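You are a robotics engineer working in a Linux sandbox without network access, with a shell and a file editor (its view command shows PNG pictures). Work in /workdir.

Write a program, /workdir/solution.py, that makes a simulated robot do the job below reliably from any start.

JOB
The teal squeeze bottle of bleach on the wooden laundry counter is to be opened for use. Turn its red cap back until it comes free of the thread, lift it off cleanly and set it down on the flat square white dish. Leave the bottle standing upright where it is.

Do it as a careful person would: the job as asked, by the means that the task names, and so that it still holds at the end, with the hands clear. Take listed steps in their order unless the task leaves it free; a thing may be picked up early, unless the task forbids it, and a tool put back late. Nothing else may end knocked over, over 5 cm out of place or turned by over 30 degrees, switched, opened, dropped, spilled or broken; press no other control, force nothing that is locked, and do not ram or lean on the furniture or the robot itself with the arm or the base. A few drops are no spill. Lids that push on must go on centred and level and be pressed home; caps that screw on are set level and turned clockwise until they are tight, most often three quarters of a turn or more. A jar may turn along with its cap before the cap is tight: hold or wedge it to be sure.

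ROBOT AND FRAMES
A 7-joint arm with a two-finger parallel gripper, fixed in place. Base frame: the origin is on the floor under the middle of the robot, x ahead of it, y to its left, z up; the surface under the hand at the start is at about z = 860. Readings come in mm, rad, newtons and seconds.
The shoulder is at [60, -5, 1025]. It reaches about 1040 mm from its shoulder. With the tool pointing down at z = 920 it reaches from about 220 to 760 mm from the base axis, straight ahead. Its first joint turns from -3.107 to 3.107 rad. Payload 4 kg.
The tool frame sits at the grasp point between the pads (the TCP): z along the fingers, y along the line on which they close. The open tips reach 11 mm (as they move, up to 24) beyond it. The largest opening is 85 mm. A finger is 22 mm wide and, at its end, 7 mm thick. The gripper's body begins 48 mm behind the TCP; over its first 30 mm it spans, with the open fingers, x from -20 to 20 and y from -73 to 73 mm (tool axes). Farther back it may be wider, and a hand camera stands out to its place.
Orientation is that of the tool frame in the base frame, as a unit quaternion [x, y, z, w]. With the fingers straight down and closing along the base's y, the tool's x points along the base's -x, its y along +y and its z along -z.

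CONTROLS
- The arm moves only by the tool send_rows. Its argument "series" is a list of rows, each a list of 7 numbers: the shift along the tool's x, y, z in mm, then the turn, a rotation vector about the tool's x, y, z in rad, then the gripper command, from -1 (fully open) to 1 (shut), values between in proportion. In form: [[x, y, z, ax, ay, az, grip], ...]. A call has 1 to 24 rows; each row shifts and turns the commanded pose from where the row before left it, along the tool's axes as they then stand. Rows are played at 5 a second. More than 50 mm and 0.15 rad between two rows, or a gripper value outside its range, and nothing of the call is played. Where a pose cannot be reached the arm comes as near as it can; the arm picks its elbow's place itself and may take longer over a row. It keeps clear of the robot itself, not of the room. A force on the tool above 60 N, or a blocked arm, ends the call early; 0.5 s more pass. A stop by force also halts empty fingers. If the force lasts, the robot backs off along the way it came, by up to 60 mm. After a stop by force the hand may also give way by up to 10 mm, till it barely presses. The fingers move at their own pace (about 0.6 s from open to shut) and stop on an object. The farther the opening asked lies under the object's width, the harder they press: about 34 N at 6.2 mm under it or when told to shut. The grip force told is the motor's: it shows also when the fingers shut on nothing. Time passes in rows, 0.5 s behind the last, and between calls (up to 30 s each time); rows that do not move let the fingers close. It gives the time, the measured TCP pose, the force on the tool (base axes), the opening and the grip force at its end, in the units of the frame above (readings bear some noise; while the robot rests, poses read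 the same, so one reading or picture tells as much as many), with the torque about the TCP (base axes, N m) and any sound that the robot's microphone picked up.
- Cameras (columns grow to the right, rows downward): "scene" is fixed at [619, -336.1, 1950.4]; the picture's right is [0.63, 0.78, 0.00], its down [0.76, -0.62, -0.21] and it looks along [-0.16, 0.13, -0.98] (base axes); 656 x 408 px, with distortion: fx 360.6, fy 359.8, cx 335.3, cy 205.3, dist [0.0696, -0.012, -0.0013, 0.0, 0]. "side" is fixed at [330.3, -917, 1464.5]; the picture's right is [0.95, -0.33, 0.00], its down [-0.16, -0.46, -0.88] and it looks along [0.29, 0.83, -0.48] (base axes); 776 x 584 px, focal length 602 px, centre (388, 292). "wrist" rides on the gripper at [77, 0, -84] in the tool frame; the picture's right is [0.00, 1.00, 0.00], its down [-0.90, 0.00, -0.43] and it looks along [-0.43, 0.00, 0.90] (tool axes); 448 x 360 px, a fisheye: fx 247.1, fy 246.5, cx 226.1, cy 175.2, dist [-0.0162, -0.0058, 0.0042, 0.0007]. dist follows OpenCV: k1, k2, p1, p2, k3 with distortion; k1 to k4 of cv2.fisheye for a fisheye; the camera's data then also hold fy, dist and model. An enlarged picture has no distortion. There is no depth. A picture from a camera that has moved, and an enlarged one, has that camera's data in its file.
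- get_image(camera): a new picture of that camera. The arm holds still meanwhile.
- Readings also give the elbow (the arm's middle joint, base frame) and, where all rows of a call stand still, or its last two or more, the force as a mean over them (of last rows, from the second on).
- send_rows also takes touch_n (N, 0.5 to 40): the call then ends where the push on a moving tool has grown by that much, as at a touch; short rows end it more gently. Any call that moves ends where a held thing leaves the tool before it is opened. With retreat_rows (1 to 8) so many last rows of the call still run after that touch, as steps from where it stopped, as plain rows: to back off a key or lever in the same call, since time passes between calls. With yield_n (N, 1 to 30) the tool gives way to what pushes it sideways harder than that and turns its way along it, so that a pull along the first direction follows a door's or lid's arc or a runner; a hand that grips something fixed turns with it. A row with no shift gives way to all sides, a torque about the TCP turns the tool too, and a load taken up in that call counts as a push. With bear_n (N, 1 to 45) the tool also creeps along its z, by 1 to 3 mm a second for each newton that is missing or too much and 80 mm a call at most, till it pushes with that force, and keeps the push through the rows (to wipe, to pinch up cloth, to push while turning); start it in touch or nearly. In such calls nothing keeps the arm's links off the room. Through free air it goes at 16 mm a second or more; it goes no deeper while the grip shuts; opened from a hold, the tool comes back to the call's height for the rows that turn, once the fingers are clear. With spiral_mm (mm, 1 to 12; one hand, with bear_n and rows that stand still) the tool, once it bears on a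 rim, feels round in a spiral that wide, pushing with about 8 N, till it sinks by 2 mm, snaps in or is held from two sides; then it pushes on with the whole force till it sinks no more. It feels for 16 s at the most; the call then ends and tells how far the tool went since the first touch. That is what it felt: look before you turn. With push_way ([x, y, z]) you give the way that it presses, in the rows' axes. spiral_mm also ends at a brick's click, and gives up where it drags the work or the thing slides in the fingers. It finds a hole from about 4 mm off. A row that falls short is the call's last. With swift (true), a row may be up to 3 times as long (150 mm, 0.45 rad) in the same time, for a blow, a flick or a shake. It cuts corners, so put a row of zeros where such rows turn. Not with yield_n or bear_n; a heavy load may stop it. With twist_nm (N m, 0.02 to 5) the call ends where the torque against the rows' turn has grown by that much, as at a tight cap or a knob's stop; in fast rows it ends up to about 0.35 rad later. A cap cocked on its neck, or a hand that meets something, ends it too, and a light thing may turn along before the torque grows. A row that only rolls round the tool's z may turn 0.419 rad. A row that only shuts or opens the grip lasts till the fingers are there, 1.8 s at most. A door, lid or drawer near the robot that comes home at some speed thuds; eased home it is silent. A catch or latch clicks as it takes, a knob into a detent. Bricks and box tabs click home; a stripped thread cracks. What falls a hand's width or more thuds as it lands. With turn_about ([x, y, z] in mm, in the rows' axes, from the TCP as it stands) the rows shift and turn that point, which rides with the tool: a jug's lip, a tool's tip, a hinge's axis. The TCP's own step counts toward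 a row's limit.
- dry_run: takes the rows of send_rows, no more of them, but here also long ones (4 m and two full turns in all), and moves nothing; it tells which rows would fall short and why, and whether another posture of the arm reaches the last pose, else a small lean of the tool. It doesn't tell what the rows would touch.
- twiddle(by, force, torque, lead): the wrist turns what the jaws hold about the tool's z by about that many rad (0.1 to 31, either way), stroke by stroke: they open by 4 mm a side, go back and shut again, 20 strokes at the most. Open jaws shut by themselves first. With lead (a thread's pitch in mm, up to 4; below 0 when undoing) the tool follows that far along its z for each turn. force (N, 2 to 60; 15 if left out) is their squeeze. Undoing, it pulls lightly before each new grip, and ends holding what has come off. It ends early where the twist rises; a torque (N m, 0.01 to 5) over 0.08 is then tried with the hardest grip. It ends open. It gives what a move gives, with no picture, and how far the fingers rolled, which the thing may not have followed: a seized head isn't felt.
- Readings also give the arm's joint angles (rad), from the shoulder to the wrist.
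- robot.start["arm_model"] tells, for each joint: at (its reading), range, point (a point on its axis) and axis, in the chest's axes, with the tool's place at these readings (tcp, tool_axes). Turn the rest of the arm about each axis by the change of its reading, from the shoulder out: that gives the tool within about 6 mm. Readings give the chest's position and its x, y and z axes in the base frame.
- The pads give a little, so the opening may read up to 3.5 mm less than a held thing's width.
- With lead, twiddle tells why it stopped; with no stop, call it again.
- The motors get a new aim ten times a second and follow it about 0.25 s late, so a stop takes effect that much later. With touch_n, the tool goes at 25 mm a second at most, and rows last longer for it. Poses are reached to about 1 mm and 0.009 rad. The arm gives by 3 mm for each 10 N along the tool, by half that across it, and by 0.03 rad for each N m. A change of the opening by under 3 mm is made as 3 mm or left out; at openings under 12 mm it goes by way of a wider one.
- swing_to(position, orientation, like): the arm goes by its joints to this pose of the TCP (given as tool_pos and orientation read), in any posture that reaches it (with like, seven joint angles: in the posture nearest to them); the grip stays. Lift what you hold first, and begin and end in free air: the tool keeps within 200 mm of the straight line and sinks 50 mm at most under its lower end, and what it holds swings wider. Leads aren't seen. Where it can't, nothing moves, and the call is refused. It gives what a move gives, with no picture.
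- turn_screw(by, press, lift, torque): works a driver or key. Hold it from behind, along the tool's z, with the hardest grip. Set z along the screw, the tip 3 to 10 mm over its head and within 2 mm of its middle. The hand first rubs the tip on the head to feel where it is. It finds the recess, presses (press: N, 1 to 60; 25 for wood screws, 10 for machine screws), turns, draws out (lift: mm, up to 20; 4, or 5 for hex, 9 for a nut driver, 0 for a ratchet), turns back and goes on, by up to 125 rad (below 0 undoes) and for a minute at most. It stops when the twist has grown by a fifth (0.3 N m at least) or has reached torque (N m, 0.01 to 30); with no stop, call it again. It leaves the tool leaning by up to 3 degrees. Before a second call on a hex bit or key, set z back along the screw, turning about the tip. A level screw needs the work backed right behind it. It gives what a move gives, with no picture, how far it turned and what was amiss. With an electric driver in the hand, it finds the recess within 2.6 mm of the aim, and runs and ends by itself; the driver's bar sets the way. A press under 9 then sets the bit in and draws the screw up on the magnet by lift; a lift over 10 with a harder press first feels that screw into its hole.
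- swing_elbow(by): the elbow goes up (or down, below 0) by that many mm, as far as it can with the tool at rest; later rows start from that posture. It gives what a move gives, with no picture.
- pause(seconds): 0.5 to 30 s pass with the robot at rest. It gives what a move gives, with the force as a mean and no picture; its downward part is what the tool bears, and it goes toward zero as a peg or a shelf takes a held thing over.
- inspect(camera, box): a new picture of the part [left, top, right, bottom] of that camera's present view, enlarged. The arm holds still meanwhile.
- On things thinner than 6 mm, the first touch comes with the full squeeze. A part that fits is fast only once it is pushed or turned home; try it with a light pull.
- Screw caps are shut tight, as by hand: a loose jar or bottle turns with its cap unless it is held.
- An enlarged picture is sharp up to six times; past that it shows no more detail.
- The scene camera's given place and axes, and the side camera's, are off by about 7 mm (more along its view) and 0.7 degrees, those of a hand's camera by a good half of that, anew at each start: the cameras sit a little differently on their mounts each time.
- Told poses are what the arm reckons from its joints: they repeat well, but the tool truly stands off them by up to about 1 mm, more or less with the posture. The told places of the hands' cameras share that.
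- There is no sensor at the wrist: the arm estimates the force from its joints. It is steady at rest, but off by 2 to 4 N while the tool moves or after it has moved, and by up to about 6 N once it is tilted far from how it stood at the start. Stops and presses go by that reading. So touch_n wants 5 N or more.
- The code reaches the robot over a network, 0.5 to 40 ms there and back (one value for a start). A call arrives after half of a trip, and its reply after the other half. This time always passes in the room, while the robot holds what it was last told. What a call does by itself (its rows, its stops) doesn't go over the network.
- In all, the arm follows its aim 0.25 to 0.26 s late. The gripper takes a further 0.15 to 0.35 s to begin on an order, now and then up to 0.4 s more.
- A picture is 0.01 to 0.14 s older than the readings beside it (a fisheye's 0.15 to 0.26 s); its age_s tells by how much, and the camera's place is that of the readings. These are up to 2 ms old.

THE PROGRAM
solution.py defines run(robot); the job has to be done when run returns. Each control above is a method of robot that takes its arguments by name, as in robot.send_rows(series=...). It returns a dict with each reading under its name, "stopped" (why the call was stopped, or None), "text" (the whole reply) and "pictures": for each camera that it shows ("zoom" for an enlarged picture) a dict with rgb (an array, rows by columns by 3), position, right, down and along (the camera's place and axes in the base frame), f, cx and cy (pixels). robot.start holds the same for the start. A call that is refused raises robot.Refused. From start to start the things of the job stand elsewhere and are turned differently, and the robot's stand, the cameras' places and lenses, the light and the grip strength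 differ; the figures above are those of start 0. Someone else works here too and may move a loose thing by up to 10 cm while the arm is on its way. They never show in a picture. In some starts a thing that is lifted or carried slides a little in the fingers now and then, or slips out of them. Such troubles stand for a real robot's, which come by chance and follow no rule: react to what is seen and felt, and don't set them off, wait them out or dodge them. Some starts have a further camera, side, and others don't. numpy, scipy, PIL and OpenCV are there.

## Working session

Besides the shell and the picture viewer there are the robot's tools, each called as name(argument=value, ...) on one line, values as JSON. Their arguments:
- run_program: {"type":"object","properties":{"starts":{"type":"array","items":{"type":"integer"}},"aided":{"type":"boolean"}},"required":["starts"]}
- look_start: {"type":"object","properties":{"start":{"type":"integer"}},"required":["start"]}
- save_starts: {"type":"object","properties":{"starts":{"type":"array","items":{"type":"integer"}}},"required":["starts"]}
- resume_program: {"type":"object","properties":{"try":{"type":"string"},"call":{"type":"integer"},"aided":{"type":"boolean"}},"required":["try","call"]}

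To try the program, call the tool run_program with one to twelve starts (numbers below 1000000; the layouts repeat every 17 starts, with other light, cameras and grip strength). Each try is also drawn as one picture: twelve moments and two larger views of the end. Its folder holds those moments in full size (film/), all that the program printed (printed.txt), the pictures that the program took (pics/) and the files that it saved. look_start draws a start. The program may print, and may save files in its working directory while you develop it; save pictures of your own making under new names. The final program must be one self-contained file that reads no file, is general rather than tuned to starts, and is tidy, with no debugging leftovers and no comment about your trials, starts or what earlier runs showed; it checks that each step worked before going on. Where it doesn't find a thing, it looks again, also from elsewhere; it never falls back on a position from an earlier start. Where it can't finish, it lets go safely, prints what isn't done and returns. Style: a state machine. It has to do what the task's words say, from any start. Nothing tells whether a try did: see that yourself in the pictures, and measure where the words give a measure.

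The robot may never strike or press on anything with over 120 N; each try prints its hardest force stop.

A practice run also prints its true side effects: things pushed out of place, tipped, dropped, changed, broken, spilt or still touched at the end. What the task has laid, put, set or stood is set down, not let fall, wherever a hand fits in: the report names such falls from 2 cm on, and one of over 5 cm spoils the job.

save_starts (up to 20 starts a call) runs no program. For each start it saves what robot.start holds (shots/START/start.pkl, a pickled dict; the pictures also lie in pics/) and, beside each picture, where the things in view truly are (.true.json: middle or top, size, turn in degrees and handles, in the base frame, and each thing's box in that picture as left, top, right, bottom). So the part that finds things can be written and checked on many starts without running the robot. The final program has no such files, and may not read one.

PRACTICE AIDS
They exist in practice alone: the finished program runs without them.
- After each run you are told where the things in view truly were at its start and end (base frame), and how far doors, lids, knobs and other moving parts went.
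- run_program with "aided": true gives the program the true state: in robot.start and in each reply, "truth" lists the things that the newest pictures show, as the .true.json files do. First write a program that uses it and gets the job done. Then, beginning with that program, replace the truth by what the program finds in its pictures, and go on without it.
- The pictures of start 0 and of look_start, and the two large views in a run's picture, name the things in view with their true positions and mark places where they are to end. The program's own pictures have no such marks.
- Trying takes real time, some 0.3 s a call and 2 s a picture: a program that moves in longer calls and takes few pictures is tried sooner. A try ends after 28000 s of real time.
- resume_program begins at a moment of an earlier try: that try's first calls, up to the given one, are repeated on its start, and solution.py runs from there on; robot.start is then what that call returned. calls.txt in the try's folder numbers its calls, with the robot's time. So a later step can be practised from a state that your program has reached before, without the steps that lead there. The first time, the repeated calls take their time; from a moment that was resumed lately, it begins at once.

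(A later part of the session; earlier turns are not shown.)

```bash
cd /workdir && wc -l src/main.py && sed -n 1,420p src/main.py
```

```text
934 src/main.py
"""Open the bleach bottle: unscrew its red cap and set it down on the white dish.

One arm cannot hold the bottle, so it pins it instead: the hand lies on top of the cap, presses
the bottle onto the counter and turns the cap by friction. The freed cap is then pinched, lifted
straight off and set down by touch. Lengths are in mm, angles in rad and forces in N.
"""
from collections import Counter, namedtuple
from itertools import product

import cv2
import numpy as np
from scipy.spatial.transform import Rotation

UP = np.array([0.0, 0.0, 1.0])
COUNTER_Z = 860.0
CAP_WIDTH, CAP_HEIGHT = 36.0, 28.0
CAP_TOP_Z = COUNTER_Z + 266.0
# Cross-sections, each a height and two half widths: from the cap's middle, from the bottle's foot.
CAP_RINGS = ((-14, 17.7, 17.7), (12.5, 17.7, 17.7), (14, 16.2, 16.2))
BOTTLE_RINGS = ((0, 43, 34), (120, 43, 34), (156, 43, 34), (169, 41.5, 33), (200, 29, 22.5), (228, 14, 14))
BOTTLE_WEIGHT = 6.5
DISH_HALF, DISH_RIM_Z = 55.0, COUNTER_Z + 7.0

WIDE_OPEN = 85.0
PINCH_POINT = np.array([0.0, 0.0, 8.0])  # on the pads, in the tool frame
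HARD_PRESS, LIGHT_PRESS = 55.0, 20.0
HARD_STROKE, TRIAL_STROKE = 0.18, 0.45
LOOSE_TURN, FREE_TURN = np.radians(45), np.radians(360)  # of the cap, from its seat
HOVER, TRIAL_LIFT = 4.0, 14.0

Pose = namedtuple("Pose", "position axes")
Spot = namedtuple("Spot", "ray size teal")

# How the hand lies on the cap: its tilt from the vertical, the point that touches (tool frame),
# its opening, its turn for each row, how far it may sweep to either side, and the (back, up)
# offset of the pose from which it comes in. Where the palm does not reach, the knuckles bear the
# hard press, and the pads' sides, with which the fingers stick out less, the light one.
Stance = namedtuple("Stance", "tilt contact opening pace sweep entry")
PALM = Stance(0.0, np.array([0.0, 0.0, -48.0]), WIDE_OPEN, 0.1, 2.2, (0, 65))
KNUCKLES = Stance(np.radians(81), np.array([-15.0, 0.0, -28.0]), 24.0, 0.06, 0.45, (65, 14))
PADS = Stance(np.radians(90), np.array([-11.7, 0.0, 4.0]), 14.0, 0.06, 0.45, (38, 14))


class Unfinished(Exception):
    """The job cannot be carried further."""


class Hindered(Exception):
    """The arm did not get where it was sent."""


class Slipped(Exception):
    """The cap has left the fingers."""


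# ---------------------------------------------------------------------------------- geometry

def turn(vector):
    return Rotation.from_rotvec(vector).as_matrix()


def turn_vector(matrix):
    return Rotation.from_matrix(matrix).as_rotvec()


def toward(heading):
    return np.array([np.cos(heading), np.sin(heading), 0.0])


def at_height(point, z):
    return np.array([point[0], point[1], z])


def apart(a, b):
    """The level distance between two points."""
    return float(np.hypot(a[0] - b[0], a[1] - b[1]))


def hand_axes(heading, tilt):
    """Fingers tilted from straight down toward the heading, with the camera on the upper side."""
    z = np.sin(tilt) * toward(heading) - np.cos(tilt) * UP
    y = toward(heading - np.pi / 2)
    return np.column_stack([np.cross(y, z), y, z])


def moved(pose, shift):
    return Pose(pose.position + shift, pose.axes)


def misses(pose, goal, tolerance):
    return (np.linalg.norm(goal.position - pose.position) > tolerance
            or np.linalg.norm(turn_vector(goal.axes @ pose.axes.T)) > tolerance / 120)


def solid(rings, roundness=1.0):
    """Points on a solid's cross-sections; a roundness under 1 makes them squarer than ellipses."""
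    circle = np.array([toward(angle) for angle in np.radians(np.arange(0, 360, 4))])
    section = np.sign(circle) * np.abs(circle) ** roundness
    return np.vstack([section * [a, b, 0] + height * UP for height, a, b in rings])


CAP, BOTTLE = solid(CAP_RINGS), solid(BOTTLE_RINGS, 0.75)


# ------------------------------------------------------------------------------------ vision

class View:
    """A picture with its camera's geometry."""

    def __init__(self, picture, shift=0.0):
        self.rgb = cv2.GaussianBlur(np.asarray(picture["rgb"], np.float32), (0, 0), 0.8)
        self.eye = np.array(picture["position"], float) + shift
        self.axes = np.array([picture[key] for key in ("right", "down", "along")], float)
        self.focal = np.array([picture["f"], picture.get("fy", picture["f"])], float)
        self.centre = np.array([picture["cx"], picture["cy"]], float)
        self.fisheye = picture.get("model") == "fisheye"
        self.dist = np.array(picture.get("dist", np.zeros(5)), float)
        r, g, b = cv2.split(self.rgb)
        self.redness, self.tealness, self.blueness = r - g, (g + b) / 2 - r, np.log((b + 8) / (r + 8))
        self.red = np.minimum(r - np.maximum(g, b), r - 2 * g + b) > 0.33 * (r + 15)
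        self.teal = np.minimum(g, b) - r > 0.35 * (np.maximum(g, b) + 10)

    def project(self, points):
        """Pixels of base-frame points; those far out of view land outside the picture."""
        local = (np.atleast_2d(points) - self.eye) @ self.axes.T
        flat = local[:, :2] / np.maximum(local[:, 2:], 1e-6)
        radius = np.linalg.norm(flat, axis=1, keepdims=True) + 1e-9
        if self.fisheye:
            angle = np.arctan(radius)
            flat = flat * angle / radius * np.polyval([*self.dist[::-1], 1], angle ** 2)
        else:
            k1, k2, p1, p2, k3 = self.dist
            skew = np.array([p2, p1])
            gain = np.polyval([k3, k2, k1, 1], radius ** 2) + 2 * (flat @ skew)[:, None]
            flat = np.where(radius < 1.5, flat * gain + skew * radius ** 2, 9.0)
        return flat * self.focal + self.centre

    def rays(self, pixels):
        matrix = np.array([[self.focal[0], 0, self.centre[0]], [0, self.focal[1], self.centre[1]], [0, 0, 1]])
        lens = cv2.fisheye if self.fisheye else cv2
        flat = lens.undistortPoints(np.array(pixels, float).reshape(-1, 1, 2), matrix, self.dist)[:, 0]
        rays = np.column_stack([flat, np.ones(len(flat))]) @ self.axes
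        return rays / np.linalg.norm(rays, axis=1, keepdims=True)

    def meet(self, ray, z):
        """Where a ray of this camera crosses a height."""
        return self.eye + ray * (z - self.eye[2]) / min(ray[2], -1e-6)

    def sample(self, image, points):
        """An image's values at a grid of base-frame points, zero out of view."""
        pixels = self.project(points.reshape(-1, 3)).reshape(*points.shape[:2], 2)
        return cv2.remap(image.astype(np.float32), pixels.astype(np.float32), None, cv2.INTER_LINEAR)


def level_grid(centre, half, cell, z):
    steps = np.arange(-(half // cell), half // cell + 1) * cell
    x, y = np.meshgrid(centre[0] + steps, centre[1] + steps)
    return np.dstack([x, y, np.full(x.shape, z)])


def red_spots(view):
    """Compact red patches, the largest first: middle ray, angular size and share of teal around."""
    spots = []
    for contour in cv2.findContours(view.red.astype(np.uint8), cv2.RETR_EXTERNAL, cv2.CHAIN_APPROX_NONE)[0]:
        hull = cv2.convexHull(contour)
        if cv2.contourArea(contour) < 20 or cv2.contourArea(hull) < 1.3 * cv2.minEnclosingCircle(hull)[1] ** 2:
            continue
        outline = view.rays(hull)
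        frame = np.linalg.svd(outline)[2]
        frame *= np.sign(frame[0] @ outline[0])
        local = outline @ frame.T
        moments = cv2.moments((local[:, 1:] / local[:, :1]).astype(np.float32))
        ray = np.array([moments["m00"], moments["m10"], moments["m01"]]) @ frame
        patch = cv2.fillConvexPoly(np.zeros(view.red.shape, np.uint8), hull, 1)
        reach = int(np.sqrt(patch.sum())) | 1
        around = cv2.dilate(patch, np.ones((reach, reach), np.uint8)) > patch
        spots.append(Spot(ray / np.linalg.norm(ray), np.sqrt(moments["m00"]), view.teal[around].mean()))
    return sorted(spots, key=lambda spot: -spot.size)


def cap_sized(view, spot, middle):
    return 0.68 < spot.size * np.linalg.norm(middle - view.eye) / CAP_WIDTH < 1.25


def find_cap(view, *heights, on_bottle=False):
    """The middle of a red thing that has the cap's size at one of these heights, or None."""
    for spot in red_spots(view):
        for z in heights:
            middle = view.meet(spot.ray, z)
            if cap_sized(view, spot, middle) and (spot.teal > 0.04 or not on_bottle):
                return middle
    return None


def cross_sight_cap(first, second):
    """The middle of a red thing of the cap's size where the rays of two views cross, or None."""
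    for a, b in product(red_spots(first), red_spots(second)):
        reach = np.linalg.lstsq(np.column_stack([a.ray, -b.ray]), second.eye - first.eye, rcond=None)[0]
        middle = first.eye + reach[0] * a.ray
        miss = np.linalg.norm(second.eye + reach[1] * b.ray - middle)
        if reach[0] > 0 and miss < 10 and cap_sized(first, a, middle):
            return middle
    return None


def outline_gaps(view, image, points, reach, heights=(-np.inf, np.inf)):
    """Along a convex solid's outline: the outward normals, and how many pixels out the image falls."""
    pixels = view.project(points)
    hull = cv2.convexHull(pixels.astype(np.float32), returnPoints=False)[:, 0]
    corners = np.column_stack([pixels, points[:, 2]])[np.r_[hull, hull[0]]]
    run_length = np.r_[0, np.cumsum(np.linalg.norm(np.diff(corners[:, :2], axis=0), axis=1))]
    stations = np.linspace(0, run_length[-1], 150, endpoint=False)
    x, y, z = (np.interp(stations, run_length, column) for column in corners.T)
    normals = np.column_stack([np.roll(y, -1) - np.roll(y, 1), np.roll(x, 1) - np.roll(x, -1)])
    normals /= np.linalg.norm(normals, axis=1, keepdims=True)
    steps = np.linspace(-reach, reach, 8 * reach + 1)
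    probes = np.column_stack([x, y])[:, None] + steps[:, None] * normals[:, None]
    profiles = cv2.remap(image, probes.astype(np.float32), None, cv2.INTER_CUBIC)
    gaps = steps[4:-4][(profiles[:, :-8] - profiles[:, 8:]).argmax(axis=1)]
    return np.column_stack([normals, gaps])[(z > heights[0]) & (z < heights[1])]


def fit_outline(gaps):
    """The shift in pixels that, with some swelling, closes an outline's gaps, and the misfit left."""
    terms, weights = np.column_stack([gaps[:, :2], np.ones(len(gaps))]), np.ones(len(gaps))
    for _ in range(10):
        fit = np.linalg.lstsq(terms * weights[:, None], gaps[:, 2] * weights, rcond=None)[0]
        weights = 1 / np.hypot(1, (terms @ fit - gaps[:, 2]) / 0.7)
    return fit[:2], -np.log(weights).mean()


def fit_cap(view, middle, shape=CAP):
    """The cap's middle by its edges, which glare does not shift, and the misfit of this shape."""
    for reach in (7, 4):
        shift, misfit = fit_outline(outline_gaps(view, view.redness, middle + shape, reach))
        middle = view.meet(view.rays(view.project(middle) + shift)[0], middle[2])
    return middle, misfit


def lying_axis(view, middle):
    """The heading of the cap's axis if it lies on its side, or None if it stands."""
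    shapes = {heading: CAP @ turn(np.pi / 2 * toward(heading + np.pi / 2)).T
              for heading in np.radians(np.arange(0, 180, 15))}
    shapes[None] = CAP
    return min(shapes, key=lambda heading: fit_cap(view, middle, shapes[heading])[1])


def bottle_yaw(sights):
    """The heading of the oval bottle's long axis, from its shoulders' outline in several views."""
    def misfit(yaw):
        shape = BOTTLE @ turn(yaw * UP).T
        return fit_outline(np.vstack([
            outline_gaps(view, view.tealness, at_height(middle, COUNTER_Z) + shape, 5, COUNTER_Z + np.r_[130, 205])
            for view, middle in sights]))[1]
    return min(np.radians(np.arange(0, 180, 2)), key=misfit)


def standing_bottle(view, place):
    """The place if teal shoulders show there at the height of a standing bottle's, or None."""
    return place if view.sample(view.teal, level_grid(place, 24, 4, COUNTER_Z + 180)).mean() > 0.3 else None


def find_dish(view, centre, half):
    """The middle of an even, colourless square of the dish's size that stands out, or None."""
    cell = 3.0
    grid = level_grid(centre, half, cell, DISH_RIM_Z)
    colour = np.log(view.sample(view.rgb, grid) + 8)
    usable = cv2.erode((view.sample(~view.red, grid) > 0.99).astype(np.float32), np.ones((5, 5), np.uint8))
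    tint = colour[..., 2] - colour[..., 0]
    white = 0.5 * colour[..., 2] - np.abs(tint - 0.1)
    kernel = level_grid((0, 0), 90, cell, 0)

    def mean(image, region, unseen):
        weights = (region / region.sum()).astype(np.float32)
        share, total = (cv2.filter2D(part, -1, weights, borderType=cv2.BORDER_CONSTANT)
                        for part in (usable, image * usable))
        return np.where(share > 0.4, total / np.maximum(share, 0.4), unseen)

    score = np.full(tint.shape, -np.inf)
    for angle in np.radians(np.arange(0, 90, 7.5)):
        steps = []
        for side, end in np.ndindex(4, 2):
            out = kernel @ toward(angle + side * np.pi / 2) - DISH_HALF
            along = kernel @ toward(angle + (side + 2 * end + 1) * np.pi / 2)
            strip = (along >= 0) & (along < DISH_HALF - 10)
            step = (mean(white, strip & (out > -13) & (out < -2), np.nan)
                    - mean(white, strip & (out > 2) & (out < 11), np.nan))
            steps.append(np.nan_to_num(step))
        score = np.maximum(score, np.sort(steps, axis=0)[:4].mean(axis=0))
    floor = np.linalg.norm(kernel, axis=2) < DISH_HALF - 9
    level = mean(tint, floor, 1.0)
    spread = np.sqrt(np.maximum(mean(tint ** 2, floor, 1.0) - level ** 2, 0))
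    score -= 2 * spread + 2 * np.maximum(np.abs(level) - 0.3, 0)
    return grid.reshape(-1, 3)[score.argmax()] if score.max() > 0.2 else None


def clutter(view, place, heading):
    """How much stands beside a place on one side; blue and teal things, the tall ones, weigh most."""
    out, across = np.meshgrid(np.arange(60, 165, 5), np.arange(-70, 71, 5))
    points = place + out[..., None] * toward(heading) + across[..., None] * toward(heading + np.pi / 2)
    return float(np.clip(view.sample(view.blueness, points) + 0.2, 0, 1).mean())


def bare_wood(view, place):
    """The share of a hand's room round a place that has the counter's colour."""
    return float(np.mean(view.sample(view.blueness, level_grid(place, 70, 5, COUNTER_Z)) < -0.35))


# --------------------------------------------------------------------------------------- arm

class Kinematics:
    """The arm's reach, and how it gives under load."""

    JOINT_STIFFNESS = 900.0  # N m per rad
    GIVE_ACROSS, GIVE_ALONG, GIVE_TURN = 0.15, 0.3, 0.03
    LEAST_ELBOW_BEND = 0.37

    def __init__(self, start):
        model, chest = start["arm_model"], np.array(start["chest axes"], float)
        self.rest = np.array(model["at"], float)
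        self.limits = np.array(model["range"], float) + [0.02, -0.02]
        self.limits[3, 0] = self.LEAST_ELBOW_BEND
        self.points = np.array(model["point"]) @ chest + start["chest position"]
        self.hinges = np.array(model["axis"]) @ chest
        self.tool = Pose(np.array(model["tcp"]) @ chest + start["chest position"],
                         turn(turn_vector((np.array(model["tool_axes"]) @ chest).T)))
        self.shoulder = at_height(self.points[0], self.points[1][2])

    def forward(self, joints):
        """The tool's pose and Jacobian (metres and rad)."""
        axes, shift, points, hinges = np.eye(3), np.zeros(3), [], []
        for point, hinge, swivel in zip(self.points, self.hinges, turn(self.hinges * (joints - self.rest)[:, None])):
            points.append(axes @ point + shift)
            hinges.append(axes @ hinge)
            shift, axes = shift + axes @ (point - swivel @ point), axes @ swivel
        pose = Pose(axes @ self.tool.position + shift, axes @ self.tool.axes)
        return pose, np.hstack([np.cross(hinges, pose.position - points) / 1000, hinges]).T

    def solve(self, pose, joints):
        """Joint angles for a pose, near the given ones."""
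        for _ in range(40):
            now, jacobian = self.forward(joints)
            error = np.r_[(pose.position - now.position) / 1000, turn_vector(pose.axes @ now.axes.T)]
            if np.linalg.norm(error) < 1e-3:
                break
            step = jacobian.T @ np.linalg.solve(jacobian @ jacobian.T + 1e-4 * np.eye(6), error)
            joints = np.clip(joints + step / max(1, np.abs(step).max() / 0.3), *self.limits.T)
        return joints

    def heading(self, point):
        return float(np.arctan2(point[1] - self.shoulder[1], point[0] - self.shoulder[0]))

    def posture(self, pose):
        """Joint angles with the elbow up and the wrist's rolls in mid range."""
        return self.solve(pose, np.array([self.heading(pose.position), 0.4, 0, 1.5, 0, 0.5, 0]))

    def reaches(self, pose):
        return not misses(self.forward(self.posture(pose))[0], pose, 1.2)

    def drawn_in(self, pose):
        """The pose, moved toward the shoulder as far as needed to be within reach."""
        inward = -toward(self.heading(pose.position))
        nearer = (moved(pose, distance * inward) for distance in range(0, 300, 10))
        return next(filter(self.reaches, nearer), pose)

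    def least_tilt(self, point):
        """The steepest hand that reaches a point."""
        for tilt in np.radians(np.arange(0, 66, 5)):
            if self.reaches(Pose(point, hand_axes(self.heading(point), tilt))):
                return tilt
        raise Unfinished("a place that the hand has to get to is out of reach")

    def loaded(self, pose, joints, contact, force, torque=0.0):
        """The pose to command so that the tool stays at `pose` while it presses down and twists."""
        push, along = -force * UP, pose.axes[:, 2]
        moment = np.cross(pose.axes @ contact / 1000, push) + torque * UP
        jacobian = self.forward(self.solve(pose, joints))[1]
        sag = jacobian @ jacobian.T @ np.r_[push, moment] / self.JOINT_STIFFNESS
        give = self.GIVE_ACROSS * push + (self.GIVE_ALONG - self.GIVE_ACROSS) * (push @ along) * along
        return Pose(pose.position + 1000 * sag[:3] + give, turn(sag[3:] + self.GIVE_TURN * moment) @ pose.axes)


class Arm:
    """Moves by base-frame poses; keeps the commanded pose (aim) and the last readings."""

    def __init__(self, robot):
        self.robot = robot
        self.model = Kinematics(robot.start)
        self.opening = WIDE_OPEN
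        self.holding = False
        self.camera_shift = np.zeros(3)  # corrects the wrist camera's given place, in tool axes
        self.read(robot.start)
        self.aim = self.pose

    def read(self, reply):
        self.pose = Pose(np.array(reply["tool_pos"], float), Rotation.from_quat(reply["orientation"]).as_matrix())
        self.joints = np.array(reply["joint angles"], float)
        self.support = reply["ft_force"][2]
        self.width = reply["width"]
        if reply["stopped"]:
            self.aim = self.pose
        if self.holding and not self.cap_wide():
            self.holding, self.aim = False, self.pose
            raise Slipped
        return not reply["stopped"]

    def play(self, poses, **options):
        """Play one row for each pose. False if the arm was stopped."""
        rows = []
        for pose in poses:
            shift = self.aim.axes.T @ (pose.position - self.aim.position)
            twist = turn_vector(self.aim.axes.T @ pose.axes)
            rows.append([*shift.tolist(), *twist.tolist(), 1 - 2 * self.opening / WIDE_OPEN])
            self.aim = pose
        return all(self.read(self.robot.send_rows(series=rows[first:first + 24], **options))
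                   for first in range(0, len(rows), 24))

    def move(self, *goals, step=20.0, twist=0.12, rest=0, **options):
        """Go through the goals in straight lines, then rest for some rows."""
        poses, last = [], self.aim
```

```bash
cd /workdir && sed -n 420,1000p src/main.py
```

```text
        poses, last = [], self.aim
        for goal in goals:
            shift, spin = goal.position - last.position, turn_vector(goal.axes @ last.axes.T)
            count = int(max(np.linalg.norm(shift) / step, np.linalg.norm(spin) / twist)) + 1
            poses += [Pose(last.position + part * shift, turn(part * spin) @ last.axes)
                      for part in np.arange(1, count + 1) / count]
            last = goal
        return self.play(poses + [last] * rest, **options)

    def travel(self, *goals, **options):
        """Move through free air and come to rest. True if the tool stands at the last goal."""
        self.aim = self.pose
        if not self.move(*goals, rest=2, **options):
            return False
        if misses(self.pose, goals[-1], 1.2):
            self.aim = self.pose
            self.move(goals[-1], rest=2, **options)
        return not misses(self.pose, goals[-1], 4.0)

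    def swing(self, pose, joints=None, splits=2):
        """Go by the joints into a good posture; if that strays too far, by way of the middle."""
        joints = self.model.posture(pose) if joints is None else joints
        try:
            self.read(self.robot.swing_to(position=pose.position.tolist(), like=joints.tolist(),
                                          orientation=Rotation.from_matrix(pose.axes).as_quat().tolist()))
        except self.robot.Refused:
            halfway = (self.joints + joints) / 2
            middle = self.model.forward(halfway)[0]
            middle = moved(middle, max(pose.position[2] - middle.position[2], 0) * UP)
            return (splits > 0 and self.swing(middle, self.model.solve(middle, halfway), splits - 1)
                    and self.swing(pose, joints, splits - 1))
        self.aim = self.pose
        return not misses(self.pose, pose, 8.0)

    def set_opening(self, opening):
        if opening != self.opening:
            self.opening, self.holding = opening, False
            self.play([self.aim] * 3)

    def cap_wide(self):
        return CAP_HEIGHT - 6 < self.width < CAP_WIDTH + 12

    def grip(self):
        self.set_opening(0.0)
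        self.holding = self.cap_wide()
        return self.holding

    def look(self, camera="wrist"):
        shift = self.pose.axes @ self.camera_shift if camera == "wrist" else 0.0
        return View(self.robot.get_image(camera=camera)["pictures"][camera], shift)

    def correct_camera(self, view, seen, true):
        """Learn from a point that the wrist camera has just shown off its true place."""
        ray = (seen - view.eye) / np.linalg.norm(seen - view.eye)
        self.camera_shift += self.pose.axes.T @ np.cross(ray, np.cross(true - seen, ray))


# --------------------------------------------------------------------------------------- job

class Job:
    """The state machine: each state is a method that returns the next one, or None at the end."""

    MOST_VISITS = 8          # of any state but measure_bottle, which stands between the others
    CLEAR_Z = CAP_TOP_Z + 110  # from here the hand may swing over everything on the counter

    def __init__(self, robot):
        self.robot = robot
        self.arm = Arm(robot)
        self.model = self.arm.model
        self.ahead = self.model.heading(self.arm.pose.position)
        self.fixed_cameras = [name for name in ("scene", "side") if name in robot.start["pictures"]]
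        self.to_do = "unscrewing the cap, lifting it off and setting it on the dish"
        self.top = None          # the middle of the cap's top while it is on the bottle
        self.place = None        # the bottle's place and yaw as last measured
        self.yaw = None
        self.bottle_turn = 0.0   # how far the hand has turned the bottle along
        self.undone = 0.0        # how far it has turned the cap on the bottle
        self.stance = PALM
        self.lifted = False
        self.idle_support = 0.0  # the upward force that is read with a free hand
        self.hard_press = HARD_PRESS
        self.pinch = None        # the pose in which the cap was last taken, and its tilt
        self.pinch_tilt = None
        self.dish = None
        self.loose_cap = None
        self.overview = None     # the last view from above of the dish or the loose cap
        self.side_step = 80.0    # between the two viewpoints over a loose cap
        self.bad_headings = []   # those at which the hand did not get down

    def run(self):
        state, visits = self.find_bottle, Counter()
        try:
            while state:
                visits[state] += state != self.measure_bottle
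                if visits[state] > self.MOST_VISITS:
                    raise Unfinished(f"the step '{state.__name__}' keeps failing")
                try:
                    state = state()
                except Slipped:
                    state = self.find_loose_cap
                except Hindered:
                    state = self.start_over
            print("Done: the cap lies on the dish and the bottle stands open in its place.")
        except (Unfinished, self.robot.Refused) as reason:
            self.let_go()
            print(f"Not done: {self.to_do} ({reason}).")

    # ---- states

    def find_bottle(self):
        middle = self.search(lambda view: find_cap(view, CAP_TOP_Z - CAP_HEIGHT / 2, on_bottle=True),
                             "the capped bottle")
        self.top = at_height(middle, CAP_TOP_Z if self.top is None else self.top[2])
        return self.measure_bottle

    def measure_bottle(self):
        """Check the last strokes: the cap has turned on its thread if the bottle has not turned."""
        sights = self.survey()
        if not sights:
            return self.find_bottle
        yaw = bottle_yaw(sights)
        if self.place is not None and apart(self.place, self.top) < 20:
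            along = (yaw - self.yaw + np.pi / 2) % np.pi - np.pi / 2
            self.bottle_turn += along
            self.undone = max(self.undone - along, 0.0)
        self.place, self.yaw = self.top, yaw
        if self.bottle_turn > np.radians(17 if self.undone < np.pi else 26):
            return self.turn_bottle_back
        if self.undone < LOOSE_TURN:
            return self.loosen
        return self.unscrew if self.undone < FREE_TURN else self.pinch_cap

    def loosen(self):
        """Break the cap loose under a hard press, then try whether a light one is enough."""
        if self.land(KNUCKLES):
            yaws = HARD_STROKE * np.arange(5) - KNUCKLES.sweep
            if self.bear_on(yaws[0]) and all(map(self.hard_stroke, yaws, yaws[1:])):
                self.ease_off(yaws[-1])
                self.turn_lightly(TRIAL_STROKE)
            self.leave_cap()
        return self.measure_bottle

    def turn_bottle_back(self):
        """Under a light press the bottle follows its cap, once that is snug again."""
        if self.land(KNUCKLES):
            self.turn_lightly(-self.bottle_turn - np.clip(self.undone - 0.4, 0, 0.7 * FREE_TURN))
            self.leave_cap()
        return self.measure_bottle

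    def unscrew(self):
        if self.land(PADS):
            self.turn_lightly(1.1 * FREE_TURN - self.undone)
            self.leave_cap()
        return self.measure_bottle

    def pinch_cap(self):
        self.pinch_tilt = self.model.least_tilt(self.top + 55 * UP)
        self.pinch = self.pinch_pose(self.top, self.model.heading(self.top))
        self.arm.set_opening(60.0)
        self.go(moved(self.pinch, 45 * UP))
        view, middle = self.sight_cap()
        if middle is None or apart(middle, self.top) > 14:
            return self.find_bottle
        self.arm.correct_camera(view, middle, at_height(self.top, middle[2]))
        return self.lift_cap if self.take_cap() else self.find_bottle

    def lift_cap(self):
        """Pull a little first: a cap that is still on its thread brings the bottle's weight along."""
        self.arm.move(moved(self.pinch, TRIAL_LIFT * UP), step=3, rest=3)
        if self.idle_support - self.arm.support > 0.62 * BOTTLE_WEIGHT:
            self.arm.move(self.pinch, step=2, rest=1)
            self.release()
            self.undone = 0.0
            return self.measure_bottle
        self.lifted, self.to_do = True, "setting the cap on the dish"
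        self.arm.move(moved(self.pinch, 45 * UP), step=5)
        return self.find_dish

    def find_dish(self):
        middle = self.model.shoulder + 300 * toward(self.ahead)
        self.dish = self.search(lambda view: find_dish(view, middle, 720), "the dish")
        return self.aim_at_dish

    def aim_at_dish(self):
        self.overview = self.look_down(self.dish)
        dish = find_dish(self.overview, self.dish, 240)
        if dish is None:
            self.stand_aside()
            return self.find_dish
        shift, self.dish = apart(dish, self.dish), dish
        return self.set_down if shift < 40 else self.aim_at_dish

    def set_down(self):
        heading = self.clearest_heading(self.dish)
        over = self.pinch_pose(self.dish + CAP_HEIGHT * UP, heading)
        self.come_down(moved(over, -110 * over.axes[:, 2]), heading)
        dish = find_dish(self.arm.look(), self.dish, 180)
        if dish is None or apart(dish, self.dish) > 25:
            return self.aim_at_dish
        rest = self.pinch_pose(at_height(dish, COUNTER_Z + CAP_HEIGHT), heading)
        self.come_down(moved(rest, 25 * UP), heading)
        if not self.lower(rest):
            return self.aim_at_dish
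        self.release()
        return self.verify

    def verify(self):
        view = self.look_down(self.dish)
        dish, cap = find_dish(view, self.dish, 240), find_cap(view, DISH_RIM_Z + 11)
        if cap is None or apart(cap, self.dish if dish is None else dish) > DISH_HALF - CAP_WIDTH / 2 - 4:
            return self.find_loose_cap
        self.to_do = "making sure that the bottle still stands"
        self.search(lambda view: standing_bottle(view, self.place), "the bottle in its place")
        return None

    def find_loose_cap(self):
        """Look for a cap that has left the fingers, and measure its place from two viewpoints."""
        heights = COUNTER_Z + np.array([16, 100, 180, 250])
        rough = self.search(lambda view: find_cap(view, *heights), "the cap")
        side = self.look_down(rough, aside=self.side_step)
        self.overview = self.look_down(rough)
        self.loose_cap = cross_sight_cap(self.overview, side)
        if self.loose_cap is None:
            self.side_step *= -1
            return self.find_loose_cap
        if self.loose_cap[2] < COUNTER_Z - 40:
            raise Unfinished("the cap has fallen off the counter")
        self.lifted, self.to_do = self.loose_cap[2] < CAP_TOP_Z - 50, "setting the cap on the dish"
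        return self.pick_up_cap if self.lifted else self.find_bottle

    def pick_up_cap(self):
        middle = self.loose_cap
        if middle[2] < COUNTER_Z + 38:
            middle = at_height(middle, COUNTER_Z + 16)
        self.pinch_tilt = self.model.least_tilt(middle + 110 * UP)
        heading = self.clearest_heading(middle, lying_axis(self.overview, middle))
        self.arm.set_opening(66.0)
        self.come_down(self.pinch_pose(middle + 75 * UP, heading), heading)
        seen = find_cap(self.arm.look(), middle[2])
        if seen is None or apart(seen, middle) > 30:
            return self.find_loose_cap
        self.pinch = self.pinch_pose(seen + 13 * UP, heading)
        self.go(moved(self.pinch, 45 * UP), touch_n=12)
        if not self.take_cap():
            self.bad_headings.append(heading)
            return self.find_loose_cap
        self.arm.move(moved(self.pinch, 70 * UP), step=8)
        self.rise()
        return self.find_dish

    def start_over(self):
        self.rise()
        if self.arm.holding:
            return self.find_dish
        return self.find_loose_cap if self.lifted else self.find_bottle

    # ---- looking

    def search(self, finder, name):
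        """Look with the fixed cameras; failing that, again with all cameras from several places."""
        for offset in (None, 0.0, -0.7, 0.7):
            cameras = self.fixed_cameras
            if offset is not None:
                heading = self.ahead + offset
                lookout = at_height(self.model.shoulder + 450 * toward(heading), self.CLEAR_Z + 60)
                self.swing_over(Pose(lookout, hand_axes(heading, np.radians(35))))
                self.arm.move(rest=2)
                cameras = cameras + ["wrist"]
            for camera in cameras:
                found = finder(self.arm.look(camera))
                if found is not None and apart(found, self.model.shoulder) < 1050:
                    return found
        raise Unfinished(f"{name} is not to be seen")

    def sight_cap(self):
        """A view from the wrist, and the middle of the cap on the bottle in it, or None."""
        view = self.arm.look()
        middle = find_cap(view, self.top[2] - CAP_HEIGHT / 2, on_bottle=True)
        return view, None if middle is None else fit_cap(view, middle)[0]

    def lookouts(self):
        """Three poses, by their yaw, with the fingers pointing at the cap as steeply as the arm reaches."""
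        for tilt in np.radians(np.arange(0, 86, 5)):
            poses = {}
            for yaw in np.array([1, 0, -1]) * (1 - 0.35 * tilt):
                axes = hand_axes(self.model.heading(self.top) + yaw, tilt)
                poses[yaw] = Pose(self.top + 25 * UP - 55 * axes[:, 2], axes)
            if all(map(self.model.reaches, poses.values())):
                return poses
        raise Unfinished("the bottle is out of reach")

    def survey(self):
        """Measure the cap's place from three sides. Gives the sights, or None if it isn't there.

        The camera's own error turns with the hand, which tells it apart from the cap's place.
        """
        self.swing_over(self.lookouts()[0.0])
        self.arm.set_opening(WIDE_OPEN)
        for _ in range(4):
            sights, lookouts = [], self.lookouts()
            for pose in lookouts.values():
                self.go(pose)
                view, middle = self.sight_cap()
                if middle is None or apart(middle, self.top) > 70:
                    return None
                sights.append((view, middle))
            seen = np.array([complex(*middle[:2]) for _, middle in sights])
            terms = np.column_stack([np.ones(3), np.exp(1j * np.array(list(lookouts)))])
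            fit = np.linalg.lstsq(terms, seen, rcond=None)[0]
            if np.abs(terms @ fit - seen).max() > 3.5:
                self.top = at_height(middle, self.top[2])
                continue
            before, self.top = self.top, np.array([fit[0].real, fit[0].imag, self.top[2]])
            if apart(before, self.top) < 12:
                self.arm.correct_camera(view, middle, at_height(self.top, middle[2]))
                return sights
        return None

    def look_down(self, place, aside=0.0):
        """A view from the wrist, with the fingers pointing at a place from above."""
        heading, distance = self.model.heading(place), apart(place, self.model.shoulder) - 30
        out = np.clip(distance, 290, 500)
        point = self.model.shoulder + out * toward(heading) + aside * toward(heading + np.pi / 2)
        self.rise(CAP_TOP_Z + 45)
        self.go(Pose(at_height(point, CAP_TOP_Z + 60), hand_axes(heading, np.arctan2(max(distance - out, 0), 320))))
        return self.arm.look()

    def clearest_heading(self, place, axis=None):
        """The hand's heading at a place that keeps its overhanging side off the things nearby."""
        radial, tilted = self.model.heading(place), self.pinch_tilt > np.radians(12)
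        offsets = (0.9, 1.3, 0.45, 0.0) if tilted else (2.4, 2.0, 1.6, 1.2, 0.8, 0.4, 0.0)
        headings = [radial + sign * offset for offset in offsets for sign in (-1, 1)]

        def risk(heading):
            overhang = heading + np.pi * tilted
            return (round(clutter(self.overview, place, overhang), 2)
                    + max(1 - apart(place + 100 * toward(overhang), self.place) / 130, 0)
                    + sum(abs(heading - bad) < 0.5 for bad in self.bad_headings)
                    + (0 if axis is None else 0.3 * abs(np.sin(heading - axis)))
                    + 9 * (not self.model.reaches(self.pinch_pose(place + 110 * UP, heading))))
        return min(headings, key=risk)

    # ---- moving about

    def go(self, *goals, **options):
        if not self.arm.travel(*goals, **options):
            raise Hindered

    def raised(self, pose, z):
        """A pose taken up to a height, and drawn in toward the robot where the wall may be near."""
        back = np.clip(apart(pose.position, self.model.shoulder) - 590, 0, 100)
        goal = pose.position - back * toward(self.model.heading(pose.position))
        return self.model.drawn_in(Pose(at_height(goal, max(z, goal[2])), pose.axes))

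    def rise(self, z=CLEAR_Z):
        if self.arm.pose.position[2] < z - 5:
            self.arm.travel(self.raised(self.arm.pose, z))

    def swing_over(self, pose):
        self.rise()
        if not self.arm.swing(self.raised(pose, self.CLEAR_Z)):
            raise Hindered

    def stand_aside(self):
        heading = self.model.heading(self.dish)
        heading += 0.7 if heading < self.ahead else -0.7
        self.swing_over(Pose(self.model.shoulder + 380 * toward(heading), hand_axes(heading, 0.0)))

    def come_down(self, pose, heading):
        """Get over a pose at the present height and sink to it, ready to stop at a touch."""
        over = self.model.drawn_in(Pose(at_height(pose.position, self.arm.pose.position[2]), pose.axes))
        if not (self.arm.travel(over) and self.arm.travel(pose, touch_n=12)):
            self.bad_headings.append(heading)
            raise Hindered

    # ---- pressing and turning

    def on_cap(self, yaw, back=0.0, up=0.0):
        """The pose in which the hand lies on the cap, or one that is offset from it."""
        heading = self.model.heading(self.top) + yaw
        axes = hand_axes(heading, self.stance.tilt)
        return Pose(self.top - axes @ self.stance.contact - back * toward(heading) + up * UP, axes)

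    def pressing(self, yaw, force, torque=0.0):
        return self.model.loaded(self.on_cap(yaw), self.arm.joints, self.stance.contact, force, torque)

    def contact_height(self):
        return (self.arm.pose.position + self.arm.pose.axes @ self.stance.contact)[2]

    def entry(self):
        return self.on_cap(0.0, *self.stance.entry)

    def land(self, far_stance):
        """Take a last look, feel for the cap's top and hover over it. False if it isn't there."""
        self.stance = PALM
        if not self.model.reaches(self.entry()):
            self.stance = far_stance
            self.swing_over(self.entry())
        self.go(self.entry())
        middle = self.sight_cap()[1]
        if middle is None or apart(middle, self.top) > 11:
            return False
        self.arm.set_opening(self.stance.opening)
        felt = self.arm.travel(self.on_cap(0.0, up=HOVER), step=5, touch_n=10)
        self.idle_support = self.arm.support
        felt = felt and not self.arm.move(self.on_cap(0.0, up=-14), step=2, touch_n=7)
        if felt and abs(self.contact_height() - self.top[2]) < 5:
            self.top = at_height(self.top, self.contact_height())
            self.go(self.on_cap(0.0, up=HOVER))
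            return True
        self.go(moved(self.arm.pose, 6 * UP), self.entry(), step=10)
        return False

    def leave_cap(self):
        self.arm.travel(moved(self.arm.pose, max(self.top[2] + HOVER - self.contact_height(), 0) * UP))
        self.hover_to(0.0)
        self.go(self.entry(), step=12)

    def hover_to(self, yaw):
        """Swing the hand round the cap's axis, just clear of its top."""
        now = turn_vector(self.arm.pose.axes @ self.on_cap(0.0).axes.T)[2]
        yaws = np.linspace(now, yaw, 2 + int(abs(yaw - now) / 0.13))
        return self.arm.move(*(self.on_cap(part, up=HOVER) for part in yaws), twist=0.14)

    def bear_on(self, yaw):
        """Press lightly on the cap; True if it is felt to bear the hand."""
        return (self.hover_to(yaw)
                and self.arm.move(self.on_cap(yaw), self.pressing(yaw, LIGHT_PRESS), step=6, rest=1)
                and self.arm.support - self.idle_support > LIGHT_PRESS / 2)

    def ease_off(self, yaw):
        self.arm.move(self.on_cap(yaw), self.on_cap(yaw, up=HOVER), step=8)

    def hard_stroke(self, start, end):
        """Press hard, turn and ease off again, all in one call: the arm gives too far to rest so."""
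        force = self.hard_press - max(self.idle_support - 1, 0)
        poses = [self.pressing(start, part * force) for part in (0.6, 0.8, 0.92, 0.98, 1, 1)]
        poses += [self.pressing(yaw, force, 0.4) for yaw in [*np.linspace(start, end, 14), end]]
        poses += [self.pressing(end, load) for load in (0.65 * force, LIGHT_PRESS, LIGHT_PRESS)]
        if self.arm.play(poses):
            self.undone += end - start
            return True
        self.hard_press -= 2.5
        return False

    def light_stroke(self, start, end):
        """Turn the cap under a light press, following it up its thread."""
        yaws = np.linspace(start, end, 2 + int(abs(end - start) / self.stance.pace))
        if not (self.bear_on(start) and self.arm.play([self.pressing(yaw, LIGHT_PRESS) for yaw in yaws[1:]])):
            return False
        if abs(self.contact_height() - self.top[2]) > 5:
            return False
        self.top = at_height(self.top, self.contact_height())
        self.undone += end - start
        self.ease_off(end)
        return True

    def turn_lightly(self, angle):
        """Turn the cap stroke by stroke, as long as the strokes go well."""
        count = int(np.ceil(abs(angle) / (2 * self.stance.sweep)))
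        for _ in range(count):
            if not self.light_stroke(-angle / count / 2, angle / count / 2):
                break

    # ---- holding

    def pinch_pose(self, top, heading):
        """The pads on the sides of a standing cap, their tips just short of its lower edge."""
        axes = hand_axes(heading, self.pinch_tilt)
        return Pose(at_height(top - axes @ PINCH_POINT, top[2] - 1.5), axes)

    def take_cap(self):
        """Come down to the pinch pose and shut the fingers. True if they hold the cap."""
        if self.arm.travel(self.pinch, step=5, touch_n=10):
            self.arm.move(moved(self.pinch, TRIAL_LIFT * UP), step=3, rest=3)
            self.idle_support = self.arm.support
            self.arm.move(self.pinch, step=4, rest=1)
            if self.arm.grip():
                return True
        self.release()
        return False

    def lower(self, rest):
        """Lower the cap gently to a pose. True if it has met something there."""
        for _ in range(3):
            touched = not self.arm.move(moved(rest, -14 * UP), step=1.7, touch_n=6)
            if self.arm.pose.position[2] < rest.position[2] + 14:
                break
        return touched

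    def release(self):
        self.arm.set_opening(max(self.arm.opening, 56.0))
        self.arm.move(moved(self.arm.aim, 45 * UP), step=8)

    def let_go(self):
        """Set a cap that is still held down on the counter, and get the hand clear."""
        try:
            if self.arm.holding:
                inward = self.model.heading(self.place) + np.pi
                spots = [at_height(self.place + reach * toward(inward + offset), COUNTER_Z)
                         for reach in (170, 250) for offset in np.linspace(-1.5, 1.5, 9)]
                self.overview = self.look_down(spots[4])
                spot = max(spots, key=lambda spot: bare_wood(self.overview, spot))
                heading = self.clearest_heading(spot)
                rest = self.pinch_pose(spot + CAP_HEIGHT * UP, heading)
                self.come_down(moved(rest, 25 * UP), heading)
                if self.lower(rest):
                    self.release()
            self.rise()
        except (Hindered, Slipped, self.robot.Refused):
            print("The hand could not be brought clear.")


def run(robot):
    Job(robot).run()
```

```bash
cd /workdir && ls; ls tries 2>/dev/null | tail -8; cat dev/build.sh dev/fb.sh dev/lg.sh; ls dev
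```

```text
dev
pics
runs
shots
solution.py
src
start0
#!/bin/bash
cd /workdir && cat src/main.py dev/hooks.py > solution.py && python -c "import solution"
#!/bin/bash
# usage: fb.sh start:mode ...
cd /workdir && cat src/main.py dev/hooks.py dev/faults.py > solution.py
python - "$@" >> solution.py <<'P'
import sys,json
k=json.load(open('/workdir/dev/keys.json'))
print('FAULTS =',{k[str(int(a.split(':')[0])%17)]:a.split(':')[1] for a in sys.argv[1:]})
P
python -c "import solution"; tail -1 solution.py
#!/bin/bash
# usage: lg.sh run from to [q]
f=/workdir/runs/$1/log.txt
if [ -n "$4" ]; then sed -n "$2,$3p" $f | sed -e 's/ D=[-0-9,]*//' -e 's/  */ /g' | cut -c1-330; else
sed -n "$2,$3p" $f | sed -e 's/ q \[[^]]*\]//' -e 's/ D=[-0-9,]*//' -e 's/  */ /g' | cut -c1-230; fi
a1.py
base.py
build.sh
common.py
e1.py
e10.py
e11.py
e12.py
e13.py
e14.py
e15.py
e16.py
e17.py
e18.py
e19.py
e2.py
e20.py
e21.py
e22.py
e23.py
e24.py
e3.py
e4.py
e5.py
e6.py
e7.py
e8.py
e9.py
ed.py
faults.py
fb.sh
fit.py
hooks.py
hs.py
keys.json
lg.sh
main_v1.py
main_v2.py
main_v3.py
mkset.py
pr.sh
qs.py
show.py
slide.py
sv.py
t1.py
t2.py
t3.py
t4.py
t5.py
t6.py
t7.py
t8.py
v1.py
```

```bash
cd /workdir && ls runs | tail -8; ls runs/041_start65; cat dev/hooks.py; cat dev/faults.py; grep -n "" runs/041_start65/log.txt | grep -n -i "set_down\|aim_at" | head
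```

```text
040_start46
040_start51
041_start53
041_start55
041_start58
041_start60
041_start64
041_start65
calls.txt
film
film.png
log.txt
pics
pics.pkl
printed.txt
solution.py


# ======== dev hooks
import pickle as _pk
np.set_printoptions(precision=1,suppress=True,linewidth=200)
class _Spy:
    def __init__(s,r): s.r=r; s.start=r.start; s.Refused=r.Refused; s.T={}; s.n=0; s.pics=[]; s.f=open('log.txt','w'); s.take(r.start); s.b0=dict(s.T)
    def take(s,o):
        for t in (o.get('truth') or []):
            if isinstance(t,dict): s.T[t['name']]=t
    def tr(s):
        b,l,d=(s.T.get(k) for k in('thick bleach bottle','lid','tablet dish')); o=''
        if b: o+=f" B={b['centre'][0]:.0f},{b['centre'][1]:.0f},{b['centre'][2]:.0f} y{b['yaw']:.0f} t{b['tilt']}"
        if b and l: o+=f" L={l['centre'][0]:.0f},{l['centre'][1]:.0f},{l['centre'][2]:.0f} rel{(l['yaw']-b['yaw']+5)%360-5:.0f} t{l['tilt']}"
        if d: o+=f" D={d['centre'][0]:.0f},{d['centre'][1]:.0f}"
        return o
    def log(s,*a): print(*a,file=s.f,flush=True)
    def __getattr__(s,k):
        def f(**kw):
            o=getattr(s.r,k)(**kw); s.n+=1; s.take(o)
            if 'tool_pos' in o: s.log(s.n,k[:5],len(kw.get('series',[])),f"t={o['t']}",np.array(o['tool_pos']),'F',np.array(o['ft_force']),f"w={o['width']}/{o['finger_force']}",'q',np.array(o['joint angles']),s.tr(),o['stopped'] or '')
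            else:
                s.log(s.n,k,kw.get('camera'),s.tr())
                if 'pictures' in o: s.pics.append((s.n,s.state,kw.get('camera'),list(o['pictures'].values())[0],dict(s.T)))
            return o
        return f
def run(robot):
    spy=_Spy(robot); job=Job(spy); seq=[]
    def wrap(n):
        g=getattr(job,n)
        def f():
            spy.state=n; spy.log('==',n); seq.append(n); r=g()
            spy.log('   ->',n,'top',job.top,'yaw',None if job.yaw is None else round(np.degrees(job.yaw)),'turn',round(np.degrees(job.bottle_turn)),'cam',job.arm.camera_shift,'loose',job.loose_cap,'dish',job.dish,'idle',job.idle_support,spy.tr()); return r
        f.__name__=n; setattr(job,n,f)
    names=list(Job.__dict__); 
    for n in names[names.index('find_bottle'):names.index('search')]: wrap(n)
    if '_inject' in globals(): _inject(job,spy)
    try: job.run()
    finally:
        print(' '.join(seq)); _pk.dump(spy.pics,open('pics.pkl','wb'))

# ======== fault injection (dev only)
def _inject(job, spy):
    b=spy.T.get('thick bleach bottle'); key=round(b['centre'][0]); mode=FAULTS.get(key); print('fault',mode)
    if not mode: return
    arm=job.arm; done=[]
    def before(name,fn):
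        g=getattr(job,name)
        def f(*a,**k):
            if not done: done.append(1); fn()
            return g(*a,**k)
        f.__name__=name; setattr(job,name,f)
    def drop():
        spy.send_rows(series=[[0,0,0,0,0,0,-.3]]*4); spy.send_rows(series=[[0,0,0,0,0,0,1]]*3)
    if mode=='weak':
        job.hard_press=26; before('turn_bottle_back',lambda:setattr(job,'hard_press',55))
    if mode=='short':
        before('unscrew',lambda:setattr(job,'undone',job.undone+np.radians(190)))
    if mode=='drop_lift': before('find_dish',drop)
    if mode=='drop_high': before('set_down',drop)
    if mode=='drop_low': before('lower',lambda:(arm.travel(moved(arm.pose,40*UP)),drop()))
    if mode=='drop_mid':
        def f():
            p=at_height((arm.pose.position+job.dish)/2,1180); arm.travel(Pose(p,arm.pose.axes)); drop()
        before('aim_at_dish',f)
    a=mode.split(',')
    if a[0]=='shift':
        def f():
            w='dish' if a[1] in('aim_at_dish','set_down') else 'top'; p=getattr(job,w); h=job.model.heading(p)
            d=float(a[2])*toward(h)+float(a[3])*toward(h+np.pi/2); setattr(job,w,p+d)
            if w=='top' and job.place is not None: job.place=job.place+d
        before(a[1],f)
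    if a[0]=='carry':
        j=Job(spy); spy.state='x'; j.find_bottle(); j.measure_bottle(); j.pinch_cap(); h=j.model.heading(j.top)
        d=(float(a[1])-apart(j.top,j.model.shoulder))*toward(h)+float(a[2])*toward(h+np.pi/2)
        j.arm.move(moved(j.pinch,14*UP),moved(j.pinch,14*UP+d),moved(j.pinch,d-2*UP),step=4,rest=2); j.release(); j.rise()
        arm.pose=arm.aim=j.arm.pose; arm.joints=j.arm.joints; arm.opening=j.arm.opening
128:128:== aim_at_dish
131:131:   -> aim_at_dish top [ 459.6  302.5 1128.8] yaw 62 turn 2 cam [-3.1  2.5 -1.2] loose None dish [499.7  70.2 867. ] idle -2.5  B=460,303,991 y-118 t0 L=468,74,1179 rel1 t1 D=501,68
132:132:== set_down
136:136:   -> set_down top [ 459.6  302.5 1128.8] yaw 62 turn 2 cam [-3.1  2.5 -1.2] loose None dish [499.7  70.2 867. ] idle -2.5  B=460,303,991 y-118 t0 L=499,70,1002 rel136 t0 D=501,68
137:137:== aim_at_dish
141:141:   -> aim_at_dish top [ 459.6  302.5 1128.8] yaw 62 turn 2 cam [-3.1  2.5 -1.2] loose None dish [499.7  70.2 867. ] idle -2.5  B=460,303,991 y-118 t0 L=471,66,1186 rel-2 t0 D=501,68
142:142:== set_down
151:151:   -> set_down top [ 459.6  302.5 1128.8] yaw 62 turn 2 cam [-3.1  2.5 -1.2] loose None dish [499.7  70.2 867. ] idle -2.5  B=460,303,991 y-118 t0 L=503,66,878 rel127 t0 D=501,68
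```

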